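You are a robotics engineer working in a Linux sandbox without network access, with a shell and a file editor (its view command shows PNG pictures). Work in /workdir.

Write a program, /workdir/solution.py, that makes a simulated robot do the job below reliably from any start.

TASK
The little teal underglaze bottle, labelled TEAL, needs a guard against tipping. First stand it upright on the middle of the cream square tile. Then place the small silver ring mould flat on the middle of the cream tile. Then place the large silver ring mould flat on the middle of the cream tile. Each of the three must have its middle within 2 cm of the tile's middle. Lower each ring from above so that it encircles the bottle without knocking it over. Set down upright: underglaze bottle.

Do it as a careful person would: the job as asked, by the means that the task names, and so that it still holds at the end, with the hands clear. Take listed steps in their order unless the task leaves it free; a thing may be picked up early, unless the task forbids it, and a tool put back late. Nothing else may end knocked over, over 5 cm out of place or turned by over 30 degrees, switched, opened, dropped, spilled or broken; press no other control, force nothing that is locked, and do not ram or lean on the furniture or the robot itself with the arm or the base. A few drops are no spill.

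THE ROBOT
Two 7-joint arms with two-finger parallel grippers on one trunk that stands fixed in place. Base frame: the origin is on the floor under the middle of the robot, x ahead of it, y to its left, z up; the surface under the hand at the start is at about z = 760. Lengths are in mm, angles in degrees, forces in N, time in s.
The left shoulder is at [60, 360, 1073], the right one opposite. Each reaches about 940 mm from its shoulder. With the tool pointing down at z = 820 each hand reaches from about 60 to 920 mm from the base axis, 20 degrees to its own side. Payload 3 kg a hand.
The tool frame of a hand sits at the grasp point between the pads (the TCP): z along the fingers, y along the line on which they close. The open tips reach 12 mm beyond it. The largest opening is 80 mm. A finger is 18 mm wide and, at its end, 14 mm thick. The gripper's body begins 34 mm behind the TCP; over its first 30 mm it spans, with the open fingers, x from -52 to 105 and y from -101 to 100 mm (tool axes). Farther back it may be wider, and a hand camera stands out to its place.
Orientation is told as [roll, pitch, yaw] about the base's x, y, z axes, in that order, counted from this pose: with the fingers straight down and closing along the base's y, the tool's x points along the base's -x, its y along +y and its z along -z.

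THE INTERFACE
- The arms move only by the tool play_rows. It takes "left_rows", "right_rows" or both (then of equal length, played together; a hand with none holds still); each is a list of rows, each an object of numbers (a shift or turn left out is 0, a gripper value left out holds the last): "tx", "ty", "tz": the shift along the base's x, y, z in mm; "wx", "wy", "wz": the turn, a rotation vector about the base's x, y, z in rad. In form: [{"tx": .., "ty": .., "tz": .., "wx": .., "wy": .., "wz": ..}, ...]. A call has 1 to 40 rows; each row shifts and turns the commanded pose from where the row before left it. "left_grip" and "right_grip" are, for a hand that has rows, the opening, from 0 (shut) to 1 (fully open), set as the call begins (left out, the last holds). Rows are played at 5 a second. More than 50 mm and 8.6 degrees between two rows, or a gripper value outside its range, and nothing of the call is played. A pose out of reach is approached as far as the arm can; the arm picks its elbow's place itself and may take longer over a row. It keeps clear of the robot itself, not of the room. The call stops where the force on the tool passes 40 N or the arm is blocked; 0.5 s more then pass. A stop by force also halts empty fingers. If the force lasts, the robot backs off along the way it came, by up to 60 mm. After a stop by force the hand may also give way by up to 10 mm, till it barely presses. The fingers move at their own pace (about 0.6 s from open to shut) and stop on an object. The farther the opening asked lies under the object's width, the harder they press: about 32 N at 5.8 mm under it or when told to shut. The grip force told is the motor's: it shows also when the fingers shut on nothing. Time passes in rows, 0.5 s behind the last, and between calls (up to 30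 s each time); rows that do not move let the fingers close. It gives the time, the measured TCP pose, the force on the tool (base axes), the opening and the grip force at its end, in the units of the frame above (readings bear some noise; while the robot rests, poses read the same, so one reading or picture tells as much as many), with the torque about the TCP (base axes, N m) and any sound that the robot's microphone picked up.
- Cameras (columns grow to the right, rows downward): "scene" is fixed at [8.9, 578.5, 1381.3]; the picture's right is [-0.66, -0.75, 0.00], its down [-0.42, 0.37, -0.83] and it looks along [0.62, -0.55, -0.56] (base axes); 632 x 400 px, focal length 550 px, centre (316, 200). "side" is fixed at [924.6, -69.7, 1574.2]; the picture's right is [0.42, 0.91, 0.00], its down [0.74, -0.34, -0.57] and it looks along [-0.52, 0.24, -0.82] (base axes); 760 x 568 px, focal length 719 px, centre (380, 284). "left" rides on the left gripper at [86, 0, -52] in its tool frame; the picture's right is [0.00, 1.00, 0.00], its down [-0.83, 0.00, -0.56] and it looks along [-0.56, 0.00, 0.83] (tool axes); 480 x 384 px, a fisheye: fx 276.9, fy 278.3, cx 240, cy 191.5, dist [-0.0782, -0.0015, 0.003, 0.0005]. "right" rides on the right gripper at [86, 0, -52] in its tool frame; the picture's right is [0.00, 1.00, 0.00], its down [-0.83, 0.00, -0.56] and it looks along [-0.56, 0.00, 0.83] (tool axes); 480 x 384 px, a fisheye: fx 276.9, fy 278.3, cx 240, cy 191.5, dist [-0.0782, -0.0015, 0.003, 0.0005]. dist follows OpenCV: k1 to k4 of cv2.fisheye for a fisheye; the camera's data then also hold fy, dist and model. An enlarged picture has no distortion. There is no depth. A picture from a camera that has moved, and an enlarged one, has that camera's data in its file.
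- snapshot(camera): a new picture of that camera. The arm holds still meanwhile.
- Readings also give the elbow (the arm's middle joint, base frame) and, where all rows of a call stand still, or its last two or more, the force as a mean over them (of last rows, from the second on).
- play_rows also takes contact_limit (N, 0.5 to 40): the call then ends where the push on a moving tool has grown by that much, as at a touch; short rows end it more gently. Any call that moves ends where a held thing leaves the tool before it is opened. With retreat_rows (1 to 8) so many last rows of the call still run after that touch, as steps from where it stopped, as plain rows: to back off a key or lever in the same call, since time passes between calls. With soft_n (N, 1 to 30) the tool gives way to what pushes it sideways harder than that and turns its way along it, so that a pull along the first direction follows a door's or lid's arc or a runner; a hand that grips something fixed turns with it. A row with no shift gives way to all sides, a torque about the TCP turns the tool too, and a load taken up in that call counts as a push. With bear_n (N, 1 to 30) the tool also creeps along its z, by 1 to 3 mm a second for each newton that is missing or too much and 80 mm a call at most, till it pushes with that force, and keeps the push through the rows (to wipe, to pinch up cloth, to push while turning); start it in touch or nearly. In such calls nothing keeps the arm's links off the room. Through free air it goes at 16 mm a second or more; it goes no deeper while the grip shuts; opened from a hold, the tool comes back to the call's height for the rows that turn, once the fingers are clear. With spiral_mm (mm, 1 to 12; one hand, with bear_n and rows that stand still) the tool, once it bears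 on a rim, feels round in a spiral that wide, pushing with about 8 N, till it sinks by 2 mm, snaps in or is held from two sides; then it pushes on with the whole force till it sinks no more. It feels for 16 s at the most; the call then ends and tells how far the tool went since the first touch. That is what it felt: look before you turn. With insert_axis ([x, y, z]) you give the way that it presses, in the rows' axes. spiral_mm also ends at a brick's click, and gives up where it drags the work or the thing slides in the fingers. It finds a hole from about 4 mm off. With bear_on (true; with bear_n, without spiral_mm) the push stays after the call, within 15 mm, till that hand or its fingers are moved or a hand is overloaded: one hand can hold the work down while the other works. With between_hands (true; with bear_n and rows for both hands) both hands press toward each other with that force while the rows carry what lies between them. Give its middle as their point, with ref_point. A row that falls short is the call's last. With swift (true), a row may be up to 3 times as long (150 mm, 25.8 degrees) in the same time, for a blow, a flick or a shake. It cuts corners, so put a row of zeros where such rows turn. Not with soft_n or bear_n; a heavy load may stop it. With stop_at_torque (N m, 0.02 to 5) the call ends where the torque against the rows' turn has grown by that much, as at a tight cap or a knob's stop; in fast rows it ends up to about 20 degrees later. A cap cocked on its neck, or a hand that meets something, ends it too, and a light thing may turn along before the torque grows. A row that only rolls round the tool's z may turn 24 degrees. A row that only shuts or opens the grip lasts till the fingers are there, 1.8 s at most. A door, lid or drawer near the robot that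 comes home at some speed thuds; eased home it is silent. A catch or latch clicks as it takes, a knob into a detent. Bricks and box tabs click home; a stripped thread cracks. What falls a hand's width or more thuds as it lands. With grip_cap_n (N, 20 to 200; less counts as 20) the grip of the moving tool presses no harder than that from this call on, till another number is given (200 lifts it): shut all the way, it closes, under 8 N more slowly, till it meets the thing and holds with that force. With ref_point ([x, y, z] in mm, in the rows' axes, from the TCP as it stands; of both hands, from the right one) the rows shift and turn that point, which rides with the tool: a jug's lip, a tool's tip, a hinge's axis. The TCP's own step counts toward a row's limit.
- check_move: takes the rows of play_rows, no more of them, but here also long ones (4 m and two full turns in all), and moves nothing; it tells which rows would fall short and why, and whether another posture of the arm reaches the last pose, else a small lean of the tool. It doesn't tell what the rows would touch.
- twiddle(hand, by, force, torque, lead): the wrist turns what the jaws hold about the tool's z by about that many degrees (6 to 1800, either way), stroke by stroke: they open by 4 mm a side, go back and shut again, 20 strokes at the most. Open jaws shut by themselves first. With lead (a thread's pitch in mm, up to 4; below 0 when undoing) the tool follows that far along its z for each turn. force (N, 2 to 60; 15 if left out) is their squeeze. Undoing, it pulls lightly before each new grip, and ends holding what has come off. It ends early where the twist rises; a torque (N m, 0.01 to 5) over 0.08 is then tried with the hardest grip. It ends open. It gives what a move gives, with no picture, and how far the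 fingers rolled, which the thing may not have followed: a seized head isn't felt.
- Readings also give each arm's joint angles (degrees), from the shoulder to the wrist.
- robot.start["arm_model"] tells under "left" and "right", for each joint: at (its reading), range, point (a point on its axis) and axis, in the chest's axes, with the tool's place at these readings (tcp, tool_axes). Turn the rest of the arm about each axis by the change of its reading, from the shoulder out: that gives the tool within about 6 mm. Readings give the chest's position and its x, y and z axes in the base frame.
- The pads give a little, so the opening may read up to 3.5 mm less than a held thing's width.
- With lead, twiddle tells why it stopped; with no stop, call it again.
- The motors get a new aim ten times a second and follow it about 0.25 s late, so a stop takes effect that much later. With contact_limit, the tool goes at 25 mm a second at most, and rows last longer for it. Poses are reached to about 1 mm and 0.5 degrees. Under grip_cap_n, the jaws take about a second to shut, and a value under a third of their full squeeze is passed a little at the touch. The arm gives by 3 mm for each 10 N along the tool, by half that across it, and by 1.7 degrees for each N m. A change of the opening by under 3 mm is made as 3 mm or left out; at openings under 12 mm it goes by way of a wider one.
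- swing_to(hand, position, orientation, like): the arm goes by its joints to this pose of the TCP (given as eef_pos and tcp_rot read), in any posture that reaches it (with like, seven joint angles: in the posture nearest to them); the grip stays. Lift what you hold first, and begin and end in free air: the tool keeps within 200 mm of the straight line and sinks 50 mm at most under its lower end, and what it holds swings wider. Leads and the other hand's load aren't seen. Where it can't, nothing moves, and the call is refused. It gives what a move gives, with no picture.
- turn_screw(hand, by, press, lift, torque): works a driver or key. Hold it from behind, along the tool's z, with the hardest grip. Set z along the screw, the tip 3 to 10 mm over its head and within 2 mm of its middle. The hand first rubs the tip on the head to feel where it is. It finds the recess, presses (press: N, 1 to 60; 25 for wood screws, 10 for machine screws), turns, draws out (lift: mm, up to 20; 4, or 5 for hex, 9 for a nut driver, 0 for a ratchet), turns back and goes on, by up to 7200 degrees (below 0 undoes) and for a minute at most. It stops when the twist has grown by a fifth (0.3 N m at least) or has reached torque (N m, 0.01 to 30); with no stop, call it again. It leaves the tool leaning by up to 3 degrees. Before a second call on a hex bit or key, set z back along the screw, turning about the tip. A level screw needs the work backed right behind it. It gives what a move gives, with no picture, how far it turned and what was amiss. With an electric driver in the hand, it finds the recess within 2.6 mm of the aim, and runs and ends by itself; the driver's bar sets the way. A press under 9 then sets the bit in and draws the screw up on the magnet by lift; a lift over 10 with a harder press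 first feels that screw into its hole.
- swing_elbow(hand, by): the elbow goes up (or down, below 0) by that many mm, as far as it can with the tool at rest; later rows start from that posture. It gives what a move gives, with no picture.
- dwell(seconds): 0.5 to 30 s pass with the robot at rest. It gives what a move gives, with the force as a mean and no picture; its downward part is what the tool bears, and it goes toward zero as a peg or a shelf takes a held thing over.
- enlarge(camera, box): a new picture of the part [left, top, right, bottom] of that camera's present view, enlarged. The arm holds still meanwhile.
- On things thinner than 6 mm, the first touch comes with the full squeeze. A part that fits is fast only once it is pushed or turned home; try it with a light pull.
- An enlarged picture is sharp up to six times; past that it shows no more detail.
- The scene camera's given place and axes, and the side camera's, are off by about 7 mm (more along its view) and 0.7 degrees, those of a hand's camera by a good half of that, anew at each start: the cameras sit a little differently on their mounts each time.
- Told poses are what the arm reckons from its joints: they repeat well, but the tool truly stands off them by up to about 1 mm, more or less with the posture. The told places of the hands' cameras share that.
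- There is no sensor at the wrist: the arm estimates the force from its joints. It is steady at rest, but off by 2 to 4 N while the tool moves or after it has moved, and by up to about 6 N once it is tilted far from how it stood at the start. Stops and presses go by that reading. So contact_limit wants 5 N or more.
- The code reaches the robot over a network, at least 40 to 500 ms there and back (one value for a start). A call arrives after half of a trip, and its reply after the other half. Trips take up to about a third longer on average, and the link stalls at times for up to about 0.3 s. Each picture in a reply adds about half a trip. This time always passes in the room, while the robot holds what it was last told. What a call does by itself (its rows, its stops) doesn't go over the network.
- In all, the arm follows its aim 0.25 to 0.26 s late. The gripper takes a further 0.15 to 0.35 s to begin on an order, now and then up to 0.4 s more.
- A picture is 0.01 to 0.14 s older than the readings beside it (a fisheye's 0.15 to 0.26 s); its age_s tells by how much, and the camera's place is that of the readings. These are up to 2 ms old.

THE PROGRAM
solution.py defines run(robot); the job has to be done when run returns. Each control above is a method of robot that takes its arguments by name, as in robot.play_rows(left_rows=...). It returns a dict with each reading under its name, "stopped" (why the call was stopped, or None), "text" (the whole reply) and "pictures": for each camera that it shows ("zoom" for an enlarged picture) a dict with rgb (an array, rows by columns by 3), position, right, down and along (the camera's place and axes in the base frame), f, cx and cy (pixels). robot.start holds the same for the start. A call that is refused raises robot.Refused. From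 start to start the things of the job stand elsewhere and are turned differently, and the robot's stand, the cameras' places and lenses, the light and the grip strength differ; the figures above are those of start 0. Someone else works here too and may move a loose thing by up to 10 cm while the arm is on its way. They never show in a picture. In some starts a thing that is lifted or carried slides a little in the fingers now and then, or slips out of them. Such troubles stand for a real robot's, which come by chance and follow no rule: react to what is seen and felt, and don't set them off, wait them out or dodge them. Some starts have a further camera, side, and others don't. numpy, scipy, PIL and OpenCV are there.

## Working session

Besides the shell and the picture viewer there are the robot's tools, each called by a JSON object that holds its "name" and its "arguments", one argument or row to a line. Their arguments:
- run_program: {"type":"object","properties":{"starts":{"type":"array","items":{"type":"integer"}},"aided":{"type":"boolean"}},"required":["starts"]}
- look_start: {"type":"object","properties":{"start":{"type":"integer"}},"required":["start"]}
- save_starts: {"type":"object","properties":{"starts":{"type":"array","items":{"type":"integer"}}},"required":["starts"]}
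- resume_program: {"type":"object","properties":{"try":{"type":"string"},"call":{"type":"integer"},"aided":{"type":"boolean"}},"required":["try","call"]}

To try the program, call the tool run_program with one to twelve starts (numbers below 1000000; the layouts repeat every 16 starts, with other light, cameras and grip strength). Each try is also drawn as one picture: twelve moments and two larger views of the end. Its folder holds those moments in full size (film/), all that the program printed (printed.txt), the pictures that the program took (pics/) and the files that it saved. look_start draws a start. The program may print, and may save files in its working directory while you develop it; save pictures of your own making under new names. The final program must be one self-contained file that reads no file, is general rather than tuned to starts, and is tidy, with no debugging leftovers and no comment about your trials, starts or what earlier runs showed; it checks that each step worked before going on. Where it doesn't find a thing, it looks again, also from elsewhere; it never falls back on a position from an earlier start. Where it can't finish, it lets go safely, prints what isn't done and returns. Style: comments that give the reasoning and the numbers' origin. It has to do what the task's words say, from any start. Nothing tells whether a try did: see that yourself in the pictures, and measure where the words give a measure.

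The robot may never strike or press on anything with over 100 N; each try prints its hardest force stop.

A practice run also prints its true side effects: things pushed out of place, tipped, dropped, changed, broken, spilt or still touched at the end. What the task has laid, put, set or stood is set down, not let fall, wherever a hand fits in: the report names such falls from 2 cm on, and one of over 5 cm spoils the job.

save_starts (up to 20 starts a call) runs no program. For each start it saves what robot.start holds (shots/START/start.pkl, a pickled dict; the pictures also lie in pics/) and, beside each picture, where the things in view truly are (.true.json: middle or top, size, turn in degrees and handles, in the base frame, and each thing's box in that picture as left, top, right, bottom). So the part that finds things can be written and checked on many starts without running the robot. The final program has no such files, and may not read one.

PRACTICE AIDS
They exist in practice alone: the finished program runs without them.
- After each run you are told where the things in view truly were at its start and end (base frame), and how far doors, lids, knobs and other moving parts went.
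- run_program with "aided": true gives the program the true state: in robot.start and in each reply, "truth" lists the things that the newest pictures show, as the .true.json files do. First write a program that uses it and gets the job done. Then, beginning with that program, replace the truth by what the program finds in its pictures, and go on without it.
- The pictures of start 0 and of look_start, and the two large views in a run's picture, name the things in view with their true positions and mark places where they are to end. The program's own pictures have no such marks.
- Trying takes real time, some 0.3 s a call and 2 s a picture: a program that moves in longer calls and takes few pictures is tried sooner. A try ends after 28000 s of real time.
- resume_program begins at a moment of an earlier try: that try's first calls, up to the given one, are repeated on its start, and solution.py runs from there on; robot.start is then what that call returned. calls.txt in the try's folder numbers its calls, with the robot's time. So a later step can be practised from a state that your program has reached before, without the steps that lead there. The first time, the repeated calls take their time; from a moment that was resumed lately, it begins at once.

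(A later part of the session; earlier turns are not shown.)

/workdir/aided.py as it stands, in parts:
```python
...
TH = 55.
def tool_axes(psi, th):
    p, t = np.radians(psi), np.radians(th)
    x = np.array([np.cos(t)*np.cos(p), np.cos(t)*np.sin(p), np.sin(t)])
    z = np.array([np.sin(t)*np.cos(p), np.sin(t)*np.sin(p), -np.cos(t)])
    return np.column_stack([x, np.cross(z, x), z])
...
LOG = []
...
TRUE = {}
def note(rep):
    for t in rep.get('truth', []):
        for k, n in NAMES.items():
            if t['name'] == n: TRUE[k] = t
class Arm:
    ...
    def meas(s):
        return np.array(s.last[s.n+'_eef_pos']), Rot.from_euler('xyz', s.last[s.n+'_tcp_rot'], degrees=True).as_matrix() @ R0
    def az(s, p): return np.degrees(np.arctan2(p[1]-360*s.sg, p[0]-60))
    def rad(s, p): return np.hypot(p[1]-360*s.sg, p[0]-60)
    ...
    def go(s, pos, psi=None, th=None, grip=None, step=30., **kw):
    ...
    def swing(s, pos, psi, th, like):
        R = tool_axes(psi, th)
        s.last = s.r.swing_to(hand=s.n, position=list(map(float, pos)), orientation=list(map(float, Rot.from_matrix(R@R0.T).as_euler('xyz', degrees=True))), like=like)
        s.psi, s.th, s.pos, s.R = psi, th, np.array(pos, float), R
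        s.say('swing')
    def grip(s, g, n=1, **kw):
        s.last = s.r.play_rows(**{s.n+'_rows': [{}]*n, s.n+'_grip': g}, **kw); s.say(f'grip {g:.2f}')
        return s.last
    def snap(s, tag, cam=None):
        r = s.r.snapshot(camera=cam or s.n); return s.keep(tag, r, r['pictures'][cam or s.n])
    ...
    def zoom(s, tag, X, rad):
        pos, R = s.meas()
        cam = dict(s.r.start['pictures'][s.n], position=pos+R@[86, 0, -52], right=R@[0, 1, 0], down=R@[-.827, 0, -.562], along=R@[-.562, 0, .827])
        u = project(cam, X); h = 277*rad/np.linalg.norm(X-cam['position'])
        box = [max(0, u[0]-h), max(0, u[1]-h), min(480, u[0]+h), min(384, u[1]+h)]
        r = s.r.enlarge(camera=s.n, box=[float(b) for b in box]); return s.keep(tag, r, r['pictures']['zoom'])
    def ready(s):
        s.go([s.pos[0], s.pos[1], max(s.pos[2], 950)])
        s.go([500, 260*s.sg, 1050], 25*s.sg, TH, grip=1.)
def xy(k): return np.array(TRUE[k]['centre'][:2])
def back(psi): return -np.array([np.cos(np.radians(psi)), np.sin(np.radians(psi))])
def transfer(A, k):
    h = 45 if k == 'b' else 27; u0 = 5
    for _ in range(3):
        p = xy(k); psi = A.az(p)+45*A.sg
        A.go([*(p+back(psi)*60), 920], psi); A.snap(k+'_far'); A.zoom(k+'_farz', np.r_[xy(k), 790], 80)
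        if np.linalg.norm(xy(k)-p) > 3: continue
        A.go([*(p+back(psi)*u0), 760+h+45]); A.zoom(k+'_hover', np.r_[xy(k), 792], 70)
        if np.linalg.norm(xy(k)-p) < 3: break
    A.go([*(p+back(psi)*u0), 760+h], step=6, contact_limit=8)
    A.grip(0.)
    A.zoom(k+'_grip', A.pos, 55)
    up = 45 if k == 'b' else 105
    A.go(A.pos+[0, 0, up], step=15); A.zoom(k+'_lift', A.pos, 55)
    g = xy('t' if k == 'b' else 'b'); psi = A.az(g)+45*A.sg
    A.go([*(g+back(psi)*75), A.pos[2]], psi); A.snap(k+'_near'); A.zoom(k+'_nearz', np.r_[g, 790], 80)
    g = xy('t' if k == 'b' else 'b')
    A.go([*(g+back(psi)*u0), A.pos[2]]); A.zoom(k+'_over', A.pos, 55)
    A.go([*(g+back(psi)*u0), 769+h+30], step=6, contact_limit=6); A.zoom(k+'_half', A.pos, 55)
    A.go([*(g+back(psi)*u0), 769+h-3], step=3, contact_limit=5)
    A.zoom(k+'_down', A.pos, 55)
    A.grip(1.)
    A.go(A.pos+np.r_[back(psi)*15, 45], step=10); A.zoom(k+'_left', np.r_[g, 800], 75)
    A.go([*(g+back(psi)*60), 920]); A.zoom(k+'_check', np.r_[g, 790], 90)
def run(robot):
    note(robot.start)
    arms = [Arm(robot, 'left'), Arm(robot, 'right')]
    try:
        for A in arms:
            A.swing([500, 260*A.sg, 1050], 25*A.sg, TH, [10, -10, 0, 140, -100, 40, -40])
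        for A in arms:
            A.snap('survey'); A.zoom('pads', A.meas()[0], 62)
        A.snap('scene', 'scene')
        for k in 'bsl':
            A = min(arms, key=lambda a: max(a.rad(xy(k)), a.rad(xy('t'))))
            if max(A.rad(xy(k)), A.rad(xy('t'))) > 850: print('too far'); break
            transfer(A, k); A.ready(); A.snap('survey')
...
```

View /workdir/viz/a.png

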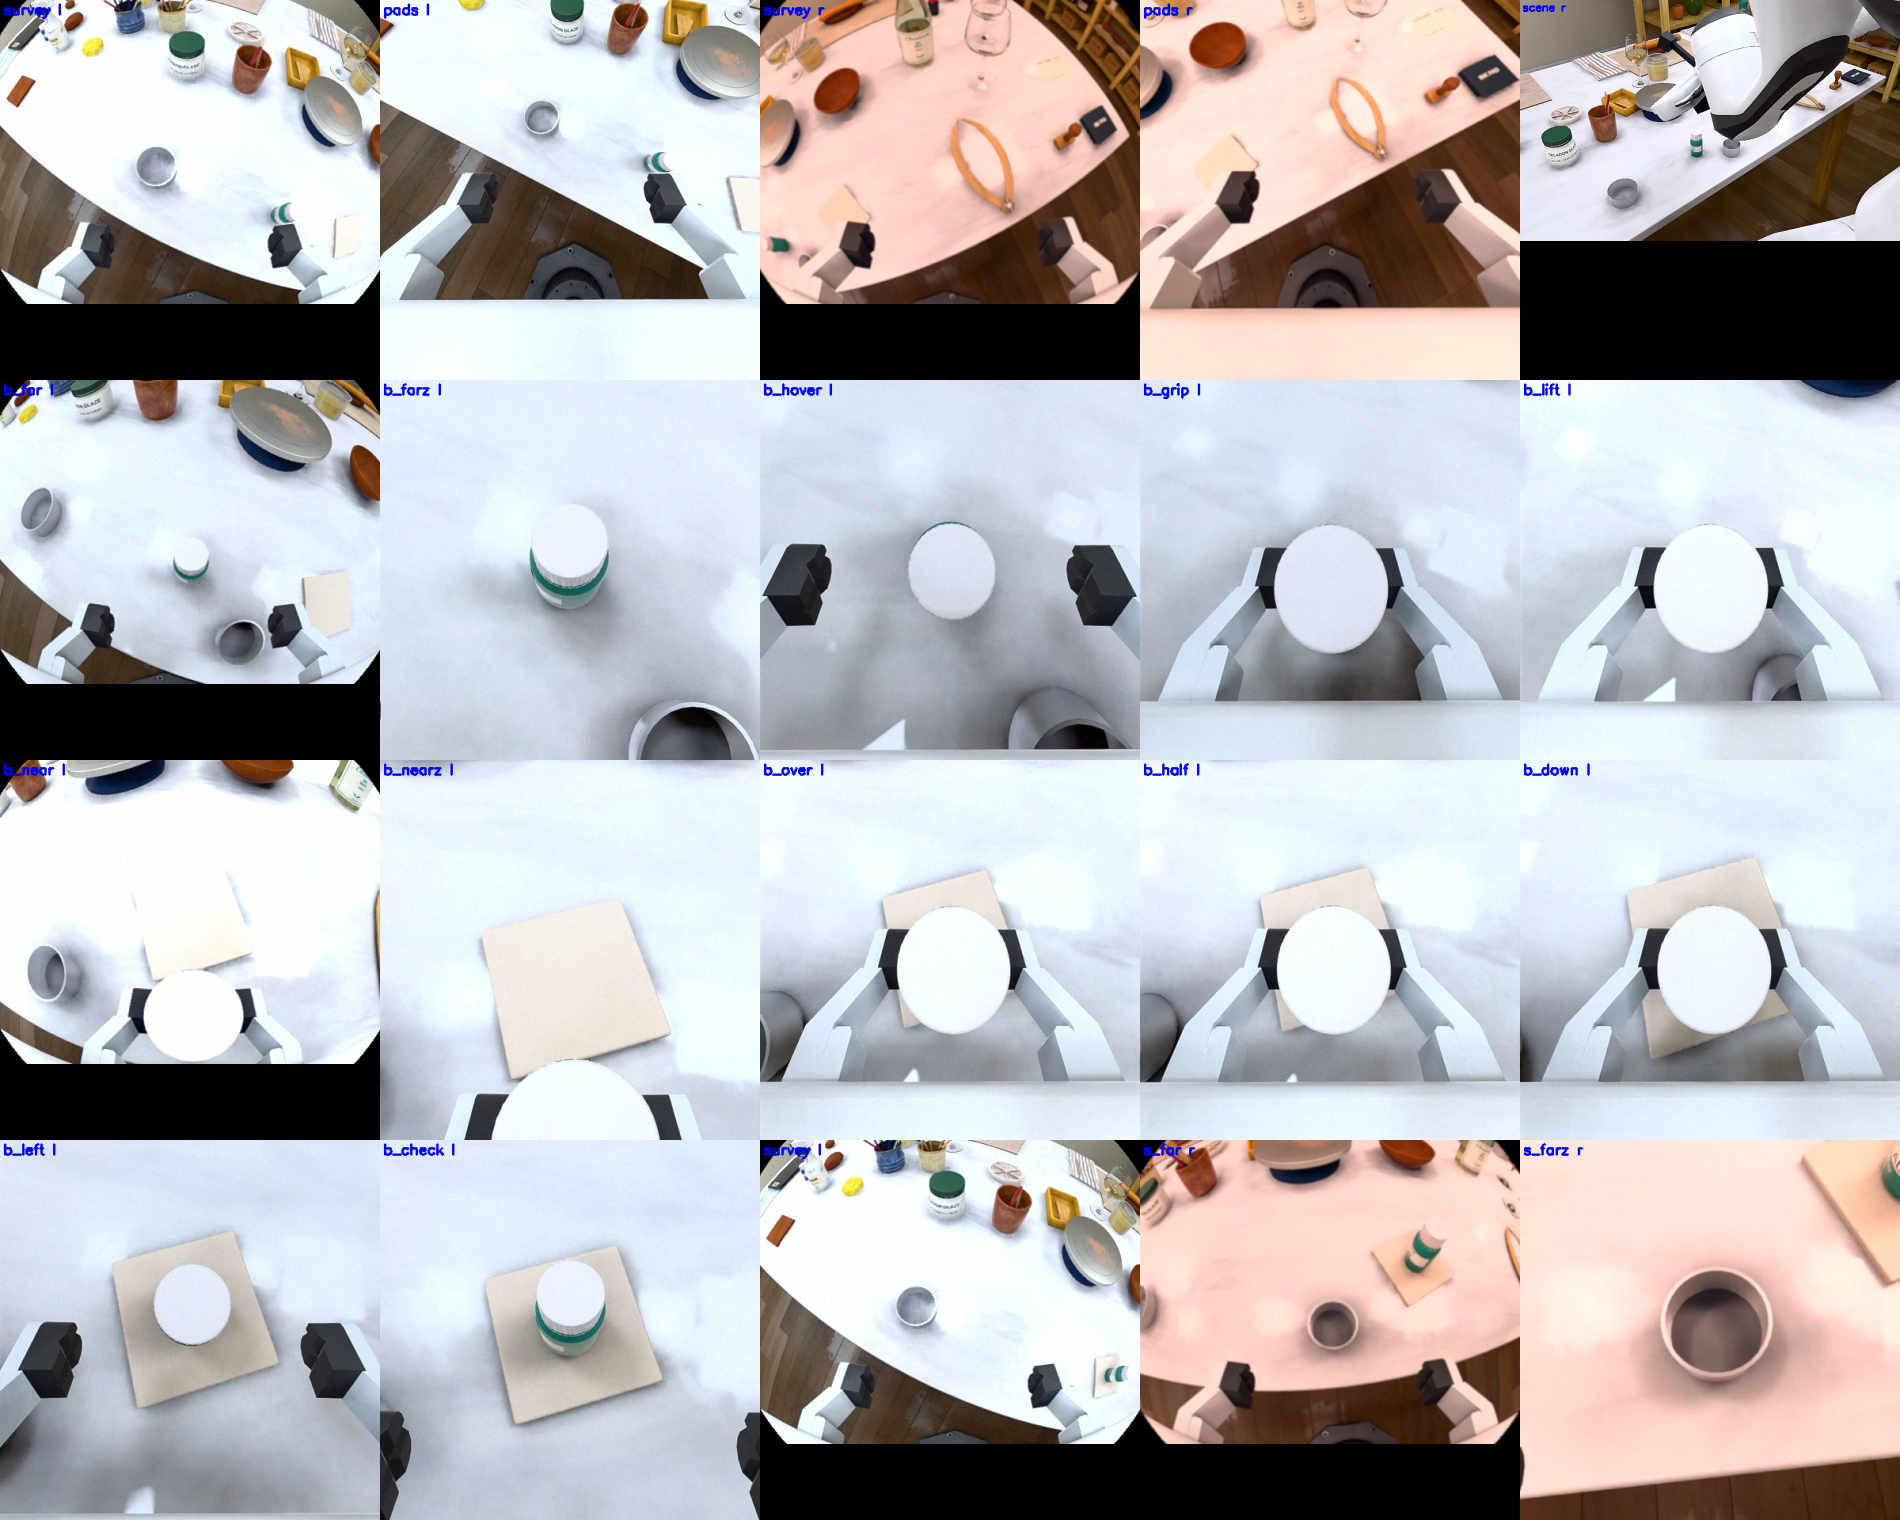

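View /workdir/viz/b.png

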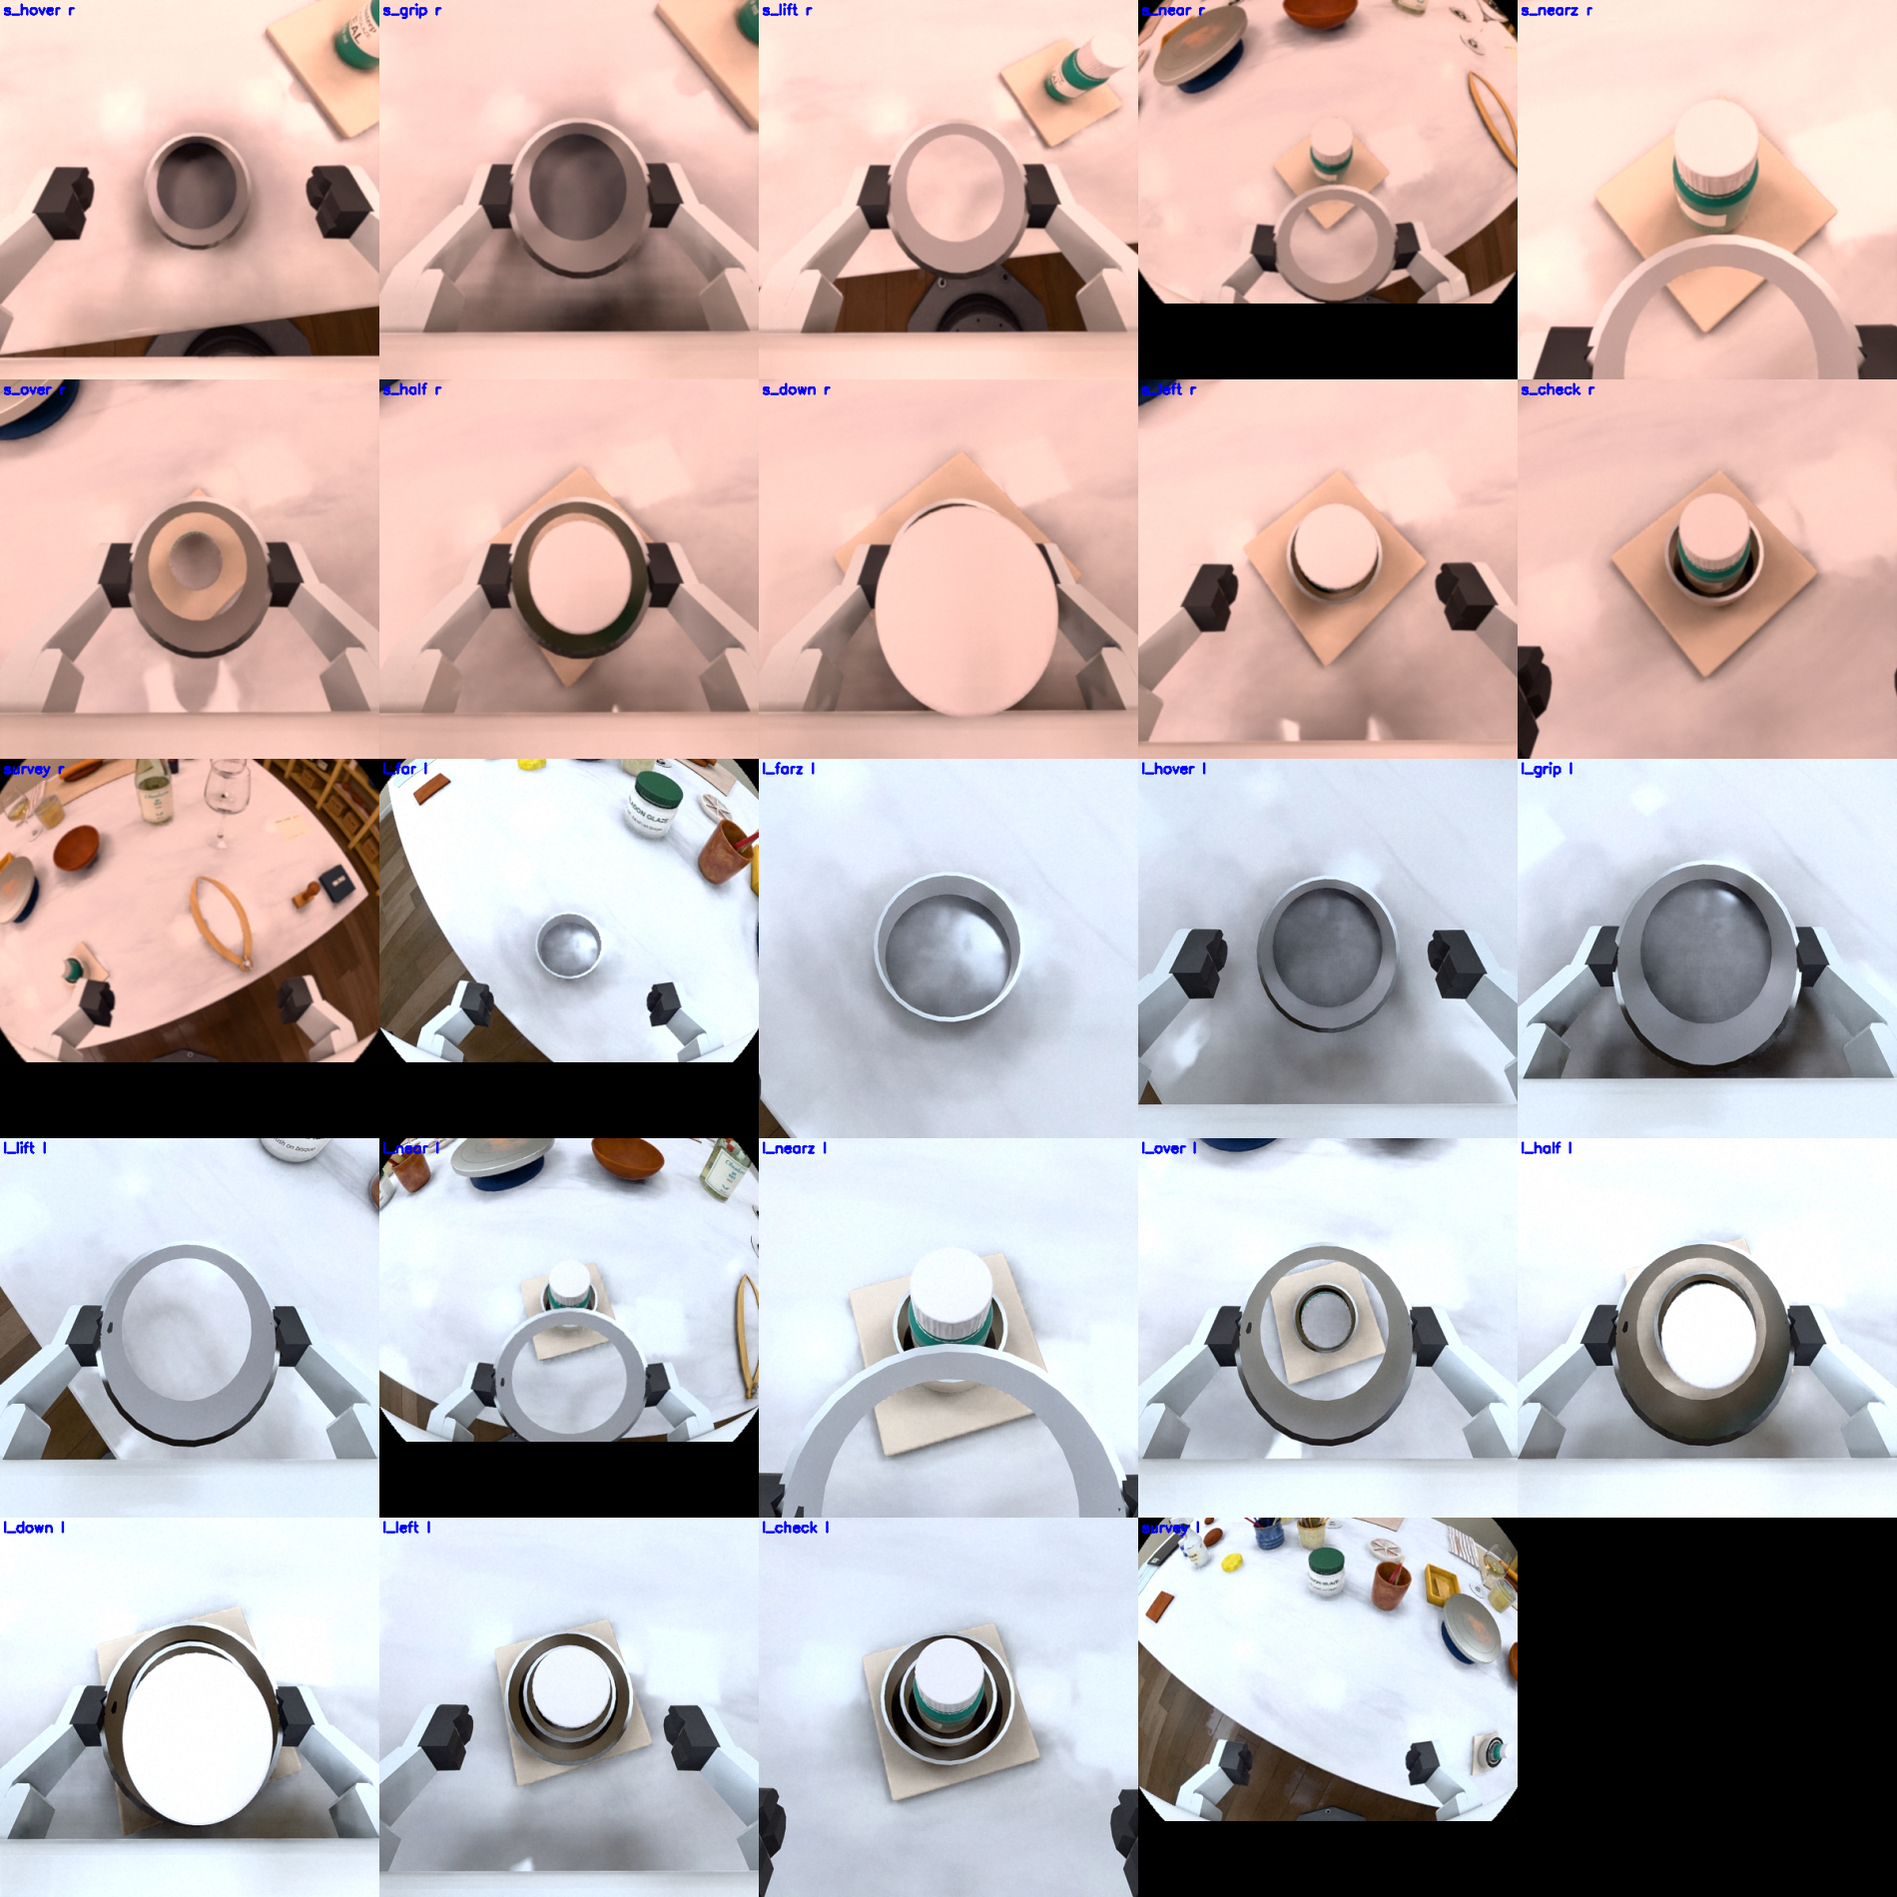

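```bash
cd /workdir; python3 - <<'E'
s=open('aided.py').read()
a=s.index("    def ready(s):"); 
s=s[:a]+'''    def ready(s):
        s.go([s.pos[0], s.pos[1], max(s.pos[2], 950)])
        if s.fam == 1: s.go([480, 220*s.sg, 1080], 10*s.sg, 40, grip=1.)
        else:
            s.go([520, 260*s.sg, 1050], -55*s.sg, TH, grip=1.); s.home()
    def home(s):
        s.swing([480, 220*s.sg, 1080], 10*s.sg, 40, [20, -20, 0, 150, -60, 30, -100]); s.fam = 1
def hand_points(w):
    P = []
    for y in (-1, 1):
        for z, t in ((12, 14), (0, 16), (-15, 22), (-30, 26)):
            P += [(x, y*(w/2+k), z) for x in (-9, 9) for k in (0, t)]
    for z, x in ((-34, 20), (-55, 24), (-80, 29), (-105, 32)):
        P += [(sx*x, y, z) for sx in (-1, 1) for y in np.linspace(-102, 102, 11)]
    P += [(-52, y, z) for y in (-18, 0, 18) for z in (-46, -66, -86)]
    P += [(x, y, z) for x, z in ((105, -50), (80, -34)) for y in (-18, 18)]
    for z, r in ((-110, 90), (-130, 90), (-150, 90), (-180, 60), (-210, 60), (-240, 60), (-265, 60)):
        P += [(r*np.cos(a), r*np.sin(a), z) for a in np.radians(np.arange(0, 360, 15))]
    return np.array(P, float)
def clearance(pos, psi, skip):
    P = pos+hand_points(80)@tool_axes(psi, TH).T; c = 60
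    for k, r, h in (('b', 18, 79), ('s', 25, 32), ('l', 35, 32), ('t', 60, 9)):
        if k in skip: continue
        top = TRUE[k]['foot_top_z'][1]+8; m = P[:, 2] < top
        if m.any(): c = min(c, np.linalg.norm(P[m, :2]-xy(k), axis=1).min()-r)
    return c
def best(A, fam, p, z, skip):
    return max((min(clearance(np.r_[p, z], A.az(p)+fam*d*A.sg, skip), 35)-abs(d-40)*.2, A.az(p)+fam*d*A.sg) for d in range(25, 71, 5))
def xy(k): return np.array(TRUE[k]['centre'][:2])
def back(psi): return -np.array([np.cos(np.radians(psi)), np.sin(np.radians(psi))])
def transfer(A, k, fam):
    h = 45 if k == 'b' else 27; u0 = 5
    if fam != A.fam:
        A.swing([520, 260*A.sg, 1050], -55*A.sg, TH, [20, -20, 0, 150, 90, 35, 60]); A.fam = fam
    for _ in range(3):
        p = xy(k); c, psi = best(A, fam, p, 760+h, k); print('clear', c)
        A.go([*(p+back(psi)*60), 920], psi, TH); A.snap(k+'_far'); A.zoom(k+'_farz', np.r_[xy(k), 790], 80)
        if np.linalg.norm(xy(k)-p) > 3: print('MOVED far'); continue
        A.go([*(p+back(psi)*u0), 760+h+45]); A.zoom(k+'_hover', np.r_[xy(k), 792], 70)
        if np.linalg.norm(xy(k)-p) < 3: break
        print('MOVED hover')
    A.go([*(p+back(psi)*u0), 760+h], step=6, contact_limit=8)
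    A.grip(0.)
    up = 45 if k == 'b' else 105
    A.go(A.pos+[0, 0, up], step=15); A.zoom(k+'_lift', A.pos, 55)
    if A.last[A.n+'_gripper_width'] < 20: print('LOST'); A.grip(1.); return False
    g = xy('t' if k == 'b' else 'b'); c, psi = best(A, fam, g, 769+h, {'b': 'bt', 's': 'bts', 'l': 'btsl'}[k]); print('clear', c)
    A.go([*(g+back(psi)*85), A.pos[2]], psi); A.snap(k+'_near'); A.zoom(k+'_nearz', np.r_[g, 790], 80)
    if A.last[A.n+'_gripper_width'] < 20: print('LOST'); A.grip(1.); return False
    if np.linalg.norm(g-xy('t' if k == 'b' else 'b')) > 3: print('MOVED goal')
    g = xy('t' if k == 'b' else 'b')
    off = xy(k)-A.meas()[0][:2]; print('in hand', A.meas()[1].T@(TRUE[k]['centre']-A.meas()[0]), TRUE[k]['tilt'])
    A.go([*(g-off), A.pos[2]]); A.zoom(k+'_over', A.pos, 55)
    if A.last[A.n+'_gripper_width'] < 20: print('LOST'); A.grip(1.); return False
    A.go([*(g-off), 769+h-3], step=5, contact_limit=5)
    A.zoom(k+'_down', A.pos, 55)
    A.grip(1.)
    A.go(A.pos+np.r_[back(psi)*15, 45], step=10)
    A.go([*(g+back(psi)*60), 920]); A.zoom(k+'_check', np.r_[g, 790], 90)
    return True
def run(robot):
    note(robot.start)
    arms = [Arm(robot, 'left'), Arm(robot, 'right')]
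    try:
        for A in arms: A.home()
        for A in arms:
            A.snap('survey'); A.zoom('surveyz', np.array([660, 170*A.sg, 760]), 340); A.zoom('pads', A.meas()[0], 62)
        A.snap('scene', 'scene')
        for k in 'bsl':
          for _ in range(3):
            skip = {'b': 'bt', 's': 'bts', 'l': 'btsl'}[k]; h = 45 if k == 'b' else 27
            far = lambda a: max(a.rad(xy(k)), a.rad(xy('t')))
            sc, i, fam = max((min(best(a, f, xy(k), 760+h, k)[0], best(a, f, xy('t'), 769+h, skip)[0])+3*f-max(0, far(a)-780)*.4, i, f) for i, a in enumerate(arms) for f in (1, -1))
            A = arms[i]; print('plan', k, A.n, fam, sc, far(A))
            if far(A) > 860: print('too far'); return
            ok = transfer(A, k, fam); A.ready(); A.snap('survey')
            if TRUE[k]['tilt'] % 180 > 10 and TRUE[k]['tilt'] < 170: print('TIPPED'); return
            if ok: break
    finally:
        pickle.dump(LOG, open('log.pkl', 'wb'))
        print('END', {k: (t['centre'], t['tilt']) for k, t in TRUE.items()})
_print = print
_f = open('full.txt', 'w')
def print(*a):
    t = ' '.join(map(str, a)); _f.write(t+'\\n'); _f.flush()
    if t.split()[0] in ('END', 'LOST', 'MOVED', 'TIPPED', 'too'): _print(t)
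'''
open('aided.py','w').write(s)
E
cp aided.py solution.py
```

```text
(no output)
```

{"name": "run_program", "arguments": {
  "starts": [1,2,3,4,5,6],
  "aided": true
}}

```text
start 1: the program ran to its end; ended at 132 s after 80 calls; force stops 0; side effects: none; picture: runs/005_start1/film.png
truly, at the start (base frame, mm): underglaze bottle middle [650.0, 70.0, 798.0], turned 180.0 degrees; bisque tile face top [555.0, 107.0, 769.0], turned -88.0 degrees; small ring mould middle [632.0, -188.0, 776.0], turned -87.0 degrees; bisque tile middle [555.0, 107.0, 764.0], turned -84.0 degrees; large ring mould middle [720.0, 231.0, 776.0], turned 154.0 degrees; bottle cap middle [650.0, 70.0, 829.0], turned 180.0 degrees; calliper leg middle [629.0, -397.0, 766.0], turned to 0.0 degrees (shut 0.0, open 60.0); unfired clay bowl middle [920.0, -200.0, 787.0], turned -180.0 degrees; calliper wing nut middle [555.0, -420.0, 774.0], turned to 0.0 degrees (shut 0.0, open 180.0); banding wheel top middle [910.0, 10.0, 817.0], turned to 0.0 degrees (shut 0.0, open 360.0); wooden callipers middle [643.0, -438.0, 769.0], turned -180.0 degrees; banding wheel middle [910.0, 10.0, 781.0], turned 180.0 degrees; stirring stick middle [879.0, 220.0, 853.0], turned -177.0 degrees; glaze brush middle [871.0, 230.0, 854.0], turned -174.0 degrees; white wine bottle middle [950.0, -410.0, 908.0], turned -100.0 degrees; wine glass middle [820.0, -510.0, 857.0], turned -180.0 degrees
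truly, at the end (base frame, mm): underglaze bottle middle [555.0, 108.0, 807.0], turned -167.0 degrees; bisque tile face top [555.0, 107.0, 769.0], turned -88.0 degrees; small ring mould middle [554.0, 108.0, 785.0], turned -66.0 degrees; bisque tile middle [555.0, 107.0, 764.0], turned -84.0 degrees; large ring mould middle [554.0, 107.0, 785.0], turned 134.0 degrees; bottle cap middle [555.0, 108.0, 838.0], turned -167.0 degrees; calliper wing nut middle [555.0, -420.0, 774.0], turned to 0.0 degrees (shut 0.0, open 180.0); calliper leg middle [629.0, -397.0, 766.0], turned to 0.0 degrees (shut 0.0, open 60.0); wooden callipers middle [643.0, -438.0, 769.0], turned -180.0 degrees
truly, parts that move: calliper leg turns from 0 (shut) to 60 (open) degrees: 0 at the start, 0 to 0 on the way, 0 at the end; calliper wing nut turns from 0 (shut) to 180 (open) degrees: 0 at the start, 0 to 0 on the way, 0 at the end; banding wheel top turns from 0 (shut) to 360 (open) degrees: 0 at the start, 0 to 0 on the way, 0 at the end
END {'b': ([555.0, 108.0, 807.0], 0), 's': ([554.0, 108.0, 785.0], 0), 't': ([555.0, 107.0, 764.0], 0), 'l': ([554.0, 107.0, 785.0], 0)}

start 2: the program ran to its end; ended at 115 s after 78 calls; force stops 0; side effects: none; picture: runs/005_start2/film.png
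truly, at the start (base frame, mm): underglaze bottle middle [650.0, 170.0, 798.0], turned 180.0 degrees; bisque tile face top [602.0, 34.0, 769.0], turned -39.0 degrees; small ring mould middle [669.0, -238.0, 776.0], turned 169.0 degrees; bisque tile middle [602.0, 34.0, 764.0], turned -35.0 degrees; large ring mould middle [676.0, 281.0, 776.0], turned -9.0 degrees; bottle cap middle [650.0, 170.0, 829.0], turned 180.0 degrees; calliper wing nut middle [555.0, -320.0, 774.0], turned to 0.0 degrees (shut 0.0, open 180.0); calliper leg middle [629.0, -297.0, 766.0], turned to 0.0 degrees (shut 0.0, open 60.0); wooden callipers middle [643.0, -338.0, 769.0], turned 180.0 degrees; stirring stick middle [879.0, 320.0, 853.0], turned -177.0 degrees; glaze brush middle [871.0, 330.0, 854.0], turned -174.0 degrees; glaze jar lid middle [880.0, 470.0, 844.0], turned -90.0 degrees; brush beaker middle [900.0, 330.0, 808.0], turned 180.0 degrees; wine glass middle [820.0, -410.0, 857.0], turned 180.0 degrees; rubber stamp middle [610.0, -500.0, 795.0], turned -90.0 degrees; glaze jar middle [880.0, 470.0, 804.0], turned -90.0 degrees
truly, at the end (base frame, mm): underglaze bottle middle [601.0, 34.0, 807.0], turned 167.0 degrees; bisque tile face top [602.0, 34.0, 769.0], turned -39.0 degrees; small ring mould middle [601.0, 34.0, 785.0], turned -167.0 degrees; bisque tile middle [602.0, 34.0, 764.0], turned -35.0 degrees; large ring mould middle [602.0, 34.0, 785.0], turned -33.0 degrees; bottle cap middle [601.0, 34.0, 838.0], turned 167.0 degrees; calliper wing nut middle [555.0, -320.0, 774.0], turned to 0.0 degrees (shut 0.0, open 180.0); calliper leg middle [629.0, -297.0, 766.0], turned to 0.0 degrees (shut 0.0, open 60.0); wooden callipers middle [643.0, -338.0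, 769.0], turned 180.0 degrees; rubber stamp middle [610.0, -500.0, 795.0], turned -90.0 degrees; wine glass middle [820.0, -410.0, 857.0], turned 180.0 degrees
truly, parts that move: calliper wing nut turns from 0 (shut) to 180 (open) degrees: 0 at the start, 0 to 0 on the way, 0 at the end; calliper leg turns from 0 (shut) to 60 (open) degrees: 0 at the start, 0 to 0 on the way, 0 at the end; banding wheel top turns from 0 (shut) to 360 (open) degrees: 0 at the start, 0 to 0 on the way, 0 at the end; ink pad lid turns from 0 (shut) to 150 (open) degrees: -0 at the start, -0 to -0 on the way, -0 at the end
END {'b': ([601.0, 34.0, 807.0], 0), 's': ([601.0, 34.0, 785.0], 0), 't': ([602.0, 34.0, 764.0], 0), 'l': ([602.0, 34.0, 785.0], 0)}

start 3: the program ran to its end; ended at 84 s after 78 calls; force stops 0; side effects: none; picture: runs/005_start3/film.png
truly, at the start (base frame, mm): underglaze bottle middle [600.0, 70.0, 798.0], turned 180.0 degrees; bisque tile face top [596.0, -62.0, 769.0], turned 133.0 degrees; small ring mould middle [622.0, -303.0, 776.0], turned -73.0 degrees; bisque tile middle [596.0, -62.0, 764.0], turned 137.0 degrees; large ring mould middle [626.0, 287.0, 776.0], turned -101.0 degrees; bottle cap middle [600.0, 70.0, 829.0], turned 180.0 degrees; calliper wing nut middle [505.0, -420.0, 774.0], turned to 0.0 degrees (shut 0.0, open 180.0); calliper leg middle [579.0, -397.0, 766.0], turned to 0.0 degrees (shut 0.0, open 60.0); wooden callipers middle [593.0, -438.0, 769.0], turned 180.0 degrees; stirring stick middle [829.0, 220.0, 853.0], turned -177.0 degrees; glaze brush middle [821.0, 230.0, 854.0], turned -174.0 degrees; glaze jar lid middle [830.0, 370.0, 844.0], turned -90.0 degrees; brush beaker middle [850.0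, 230.0, 808.0], turned 180.0 degrees; glaze jar middle [830.0, 370.0, 804.0], turned -90.0 degrees; wine glass middle [770.0, -510.0, 857.0], turned 180.0 degrees; banding wheel top middle [860.0, 10.0, 817.0], turned to 0.0 degrees (shut 0.0, open 360.0)
truly, at the end (base frame, mm): underglaze bottle middle [599.0, -48.0, 807.0], turned 169.0 degrees; bisque tile face top [596.0, -62.0, 769.0], turned 133.0 degrees; small ring mould middle [600.0, -48.0, 785.0], turned -55.0 degrees; bisque tile middle [596.0, -62.0, 764.0], turned 137.0 degrees; large ring mould middle [599.0, -48.0, 785.0], turned -131.0 degrees; bottle cap middle [599.0, -48.0, 838.0], turned 169.0 degrees; calliper wing nut middle [505.0, -420.0, 774.0], turned to 0.0 degrees (shut 0.0, open 180.0); calliper leg middle [579.0, -397.0, 766.0], turned to 0.0 degrees (shut 0.0, open 60.0); wooden callipers middle [593.0, -438.0, 769.0], turned 180.0 degrees; stirring stick middle [829.0, 220.0, 853.0], turned -177.0 degrees; glaze brush middle [821.0, 230.0, 854.0], turned -174.0 degrees; glaze jar lid middle [830.0, 370.0, 844.0], turned -90.0 degrees
truly, parts that move: calliper wing nut turns from 0 (shut) to 180 (open) degrees: 0 at the start, 0 to 0 on the way, 0 at the end; calliper leg turns from 0 (shut) to 60 (open) degrees: 0 at the start, 0 to 0 on the way, 0 at the end; banding wheel top turns from 0 (shut) to 360 (open) degrees: 0 at the start, 0 to 0 on the way, 0 at the end
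END {'b': ([599.0, -48.0, 807.0], 0), 's': ([600.0, -48.0, 785.0], 0), 't': ([596.0, -62.0, 764.0], 0), 'l': ([599.0, -48.0, 785.0], 0)}

start 4: the program ran to its end; ended at 66 s after 55 calls; force stops 0; side effects: ring mould doesn't lie flat; picture: runs/005_start4/film.png
truly, at the start (base frame, mm): underglaze bottle middle [650.0, 120.0, 798.0], turned 180.0 degrees; bisque tile face top [656.0, 2.0, 769.0], turned -135.0 degrees; small ring mould middle [569.0, -238.0, 776.0], turned -110.0 degrees; bisque tile middle [656.0, 2.0, 764.0], turned -131.0 degrees; large ring mould middle [558.0, 200.0, 776.0], turned 70.0 degrees; bottle cap middle [650.0, 120.0, 829.0], turned 180.0 degrees; calliper wing nut middle [555.0, -370.0, 774.0], turned to 0.0 degrees (shut 0.0, open 180.0); calliper leg middle [629.0, -347.0, 766.0], turned to 0.0 degrees (shut 0.0, open 60.0); wooden callipers middle [643.0, -388.0, 769.0], turned 180.0 degrees; rubber stamp middle [610.0, -550.0, 795.0], turned -90.0 degrees; wine glass middle [820.0, -460.0, 857.0], turned 180.0 degrees; stirring stick middle [879.0, 270.0, 853.0], turned -177.0 degrees; glaze brush middle [871.0, 280.0, 854.0], turned -174.0 degrees; brush beaker middle [900.0, 280.0, 808.0], turned 180.0 degrees; banding wheel top middle [910.0, 60.0, 817.0], turned to 0.0 degrees (shut 0.0, open 360.0); unfired clay bowl middle [920.0, -150.0, 787.0], turned 180.0 degrees
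truly, at the end (base frame, mm): underglaze bottle middle [630.0, -3.0, 798.0], turned 179.0 degrees; bisque tile face top [700.0, -7.0, 769.0], turned -116.0 degrees; small ring mould middle [630.0, -3.0, 781.0], turned -91.0 degrees; bisque tile middle [700.0, -7.0, 764.0], turned -112.0 degrees; large ring mould middle [558.0, 200.0, 776.0], turned 70.0 degrees; calliper wing nut middle [555.0, -370.0, 774.0], turned to 0.0 degrees (shut 0.0, open 180.0); bottle cap middle [630.0, -3.0, 829.0], turned 179.0 degrees; calliper leg middle [629.0, -347.0, 766.0], turned to 0.0 degrees (shut 0.0, open 60.0); wooden callipers middle [643.0, -388.0, 769.0], turned 180.0 degrees
truly, parts that move: calliper wing nut turns from 0 (shut) to 180 (open) degrees: 0 at the start, 0 to 0 on the way, 0 at the end; calliper leg turns from 0 (shut) to 60 (open) degrees: 0 at the start, 0 to 0 on the way, 0 at the end; banding wheel top turns from 0 (shut) to 360 (open) degrees: 0 at the start, 0 to 0 on the way, 0 at the end; ink pad lid turns from 0 (shut) to 150 (open) degrees: -0 at the start, -0 to -0 on the way, -0 at the end
MOVED goal
TIPPED
END {'b': ([630.0, -3.0, 798.0], 0), 's': ([630.0, -3.0, 781.0], 12), 't': ([700.0, -7.0, 764.0], 0), 'l': ([558.0, 200.0, 776.0], 0)}

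start 5: the program ran to its end; ended at 124 s after 80 calls; force stops 0; side effects: none; picture: runs/005_start5/film.png
truly, at the start (base frame, mm): underglaze bottle middle [650.0, 120.0, 798.0], turned 180.0 degrees; bisque tile face top [611.0, -146.0, 769.0], turned 54.0 degrees; small ring mould middle [776.0, -129.0, 776.0], turned 22.0 degrees; bisque tile middle [611.0, -146.0, 764.0], turned 58.0 degrees; large ring mould middle [765.0, 102.0, 776.0], turned -103.0 degrees; bottle cap middle [650.0, 120.0, 829.0], turned 180.0 degrees; calliper leg middle [629.0, -347.0, 766.0], turned to 0.0 degrees (shut 0.0, open 60.0); calliper wing nut middle [555.0, -370.0, 774.0], turned to 0.0 degrees (shut 0.0, open 180.0); wooden callipers middle [643.0, -388.0, 769.0], turned -180.0 degrees; wine glass middle [820.0, -460.0, 857.0], turned -180.0 degrees; lid middle [950.0, -360.0, 1047.0], turned -100.0 degrees; stirring stick middle [879.0, 270.0, 853.0], turned -177.0 degrees; glaze brush middle [871.0, 280.0, 854.0], turned -174.0 degrees; rubber stamp middle [610.0, -550.0, 795.0], turned -90.0 degrees; white wine bottle middle [950.0, -360.0, 908.0], turned -100.0 degrees; brush beaker middle [900.0, 280.0, 808.0], turned -180.0 degrees
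truly, at the end (base frame, mm): underglaze bottle middle [617.0, -129.0, 807.0], turned 161.0 degrees; bisque tile face top [611.0, -146.0, 769.0], turned 54.0 degrees; small ring mould middle [618.0, -129.0, 785.0], turned 6.0 degrees; bisque tile middle [611.0, -146.0, 764.0], turned 58.0 degrees; large ring mould middle [616.0, -130.0, 785.0], turned -124.0 degrees; bottle cap middle [617.0, -129.0, 838.0], turned 161.0 degrees; calliper wing nut middle [555.0, -370.0, 774.0], turned to 0.0 degrees (shut 0.0, open 180.0); calliper leg middle [629.0, -347.0, 766.0], turned to 0.0 degrees (shut 0.0, open 60.0); wooden callipers middle [643.0, -388.0, 769.0], turned -180.0 degrees
truly, parts that move: calliper leg turns from 0 (shut) to 60 (open) degrees: 0 at the start, 0 to 0 on the way, 0 at the end; calliper wing nut turns from 0 (shut) to 180 (open) degrees: 0 at the start, 0 to 0 on the way, 0 at the end; banding wheel top turns from 0 (shut) to 360 (open) degrees: 0 at the start, 0 to 0 on the way, 0 at the end
END {'b': ([617.0, -129.0, 807.0], 0), 's': ([618.0, -129.0, 785.0], 0), 't': ([611.0, -146.0, 764.0], 0), 'l': ([616.0, -130.0, 785.0], 0)}

start 6: the program ran to its end; ended at 132 s after 110 calls; force stops 0; side effects: none; picture: runs/005_start6/film.png
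truly, at the start (base frame, mm): underglaze bottle middle [650.0, 20.0, 798.0], turned 180.0 degrees; bisque tile face top [646.0, -116.0, 769.0], turned -52.0 degrees; small ring mould middle [556.0, -389.0, 776.0], turned 57.0 degrees; bisque tile middle [646.0, -116.0, 764.0], turned -48.0 degrees; large ring mould middle [564.0, 108.0, 776.0], turned -27.0 degrees; bottle cap middle [650.0, 20.0, 829.0], turned 180.0 degrees; stirring stick middle [879.0, 170.0, 853.0], turned -177.0 degrees; glaze brush middle [871.0, 180.0, 854.0], turned -174.0 degrees; calliper wing nut middle [555.0, -470.0, 774.0], turned to 0.0 degrees (shut 0.0, open 180.0); glaze jar lid middle [880.0, 320.0, 844.0], turned -90.0 degrees; brush beaker middle [900.0, 180.0, 808.0], turned 180.0 degrees; calliper leg middle [629.0, -447.0, 766.0], turned to 0.0 degrees (shut 0.0, open 60.0); glaze jar middle [880.0, 320.0, 804.0], turned -90.0 degrees; wooden callipers middle [643.0, -488.0, 769.0], turned 180.0 degrees; banding wheel top middle [910.0, -40.0, 817.0], turned to 0.0 degrees (shut 0.0, open 360.0); banding wheel middle [910.0, -40.0, 781.0], turned 180.0 degrees
truly, at the end (base frame, mm): underglaze bottle middle [648.0, -108.0, 807.0], turned 171.0 degrees; bisque tile face top [646.0, -116.0, 769.0], turned -52.0 degrees; small ring mould middle [556.0, -389.0, 776.0], turned 57.0 degrees; bisque tile middle [646.0, -116.0, 764.0], turned -48.0 degrees; large ring mould middle [564.0, 108.0, 776.0], turned -27.0 degrees; bottle cap middle [648.0, -108.0, 838.0], turned 171.0 degrees; banding wheel top middle [910.0, -40.0, 817.0], turned to 0.0 degrees (shut 0.0, open 360.0); banding wheel middle [910.0, -40.0, 781.0], turned 180.0 degrees; calliper leg middle [629.0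, -447.0, 766.0], turned to 0.0 degrees (shut 0.0, open 60.0); unfired clay bowl middle [920.0, -250.0, 787.0], turned 180.0 degrees; calliper wing nut middle [555.0, -470.0, 774.0], turned to 0.0 degrees (shut 0.0, open 180.0); stirring stick middle [879.0, 170.0, 853.0], turned -177.0 degrees; wooden callipers middle [643.0, -488.0, 769.0], turned 180.0 degrees; glaze brush middle [871.0, 180.0, 854.0], turned -174.0 degrees
truly, parts that move: calliper wing nut turns from 0 (shut) to 180 (open) degrees: 0 at the start, 0 to 0 on the way, 0 at the end; calliper leg turns from 0 (shut) to 60 (open) degrees: 0 at the start, 0 to 0 on the way, 0 at the end; banding wheel top turns from 0 (shut) to 360 (open) degrees: 0 at the start, 0 to 0 on the way, 0 at the end
LOST
LOST
LOST
LOST
LOST
LOST
END {'b': ([648.0, -108.0, 807.0], 0), 's': ([556.0, -389.0, 776.0], 0), 't': ([646.0, -116.0, 764.0], 0), 'l': ([564.0, 108.0, 776.0], 0)}
```

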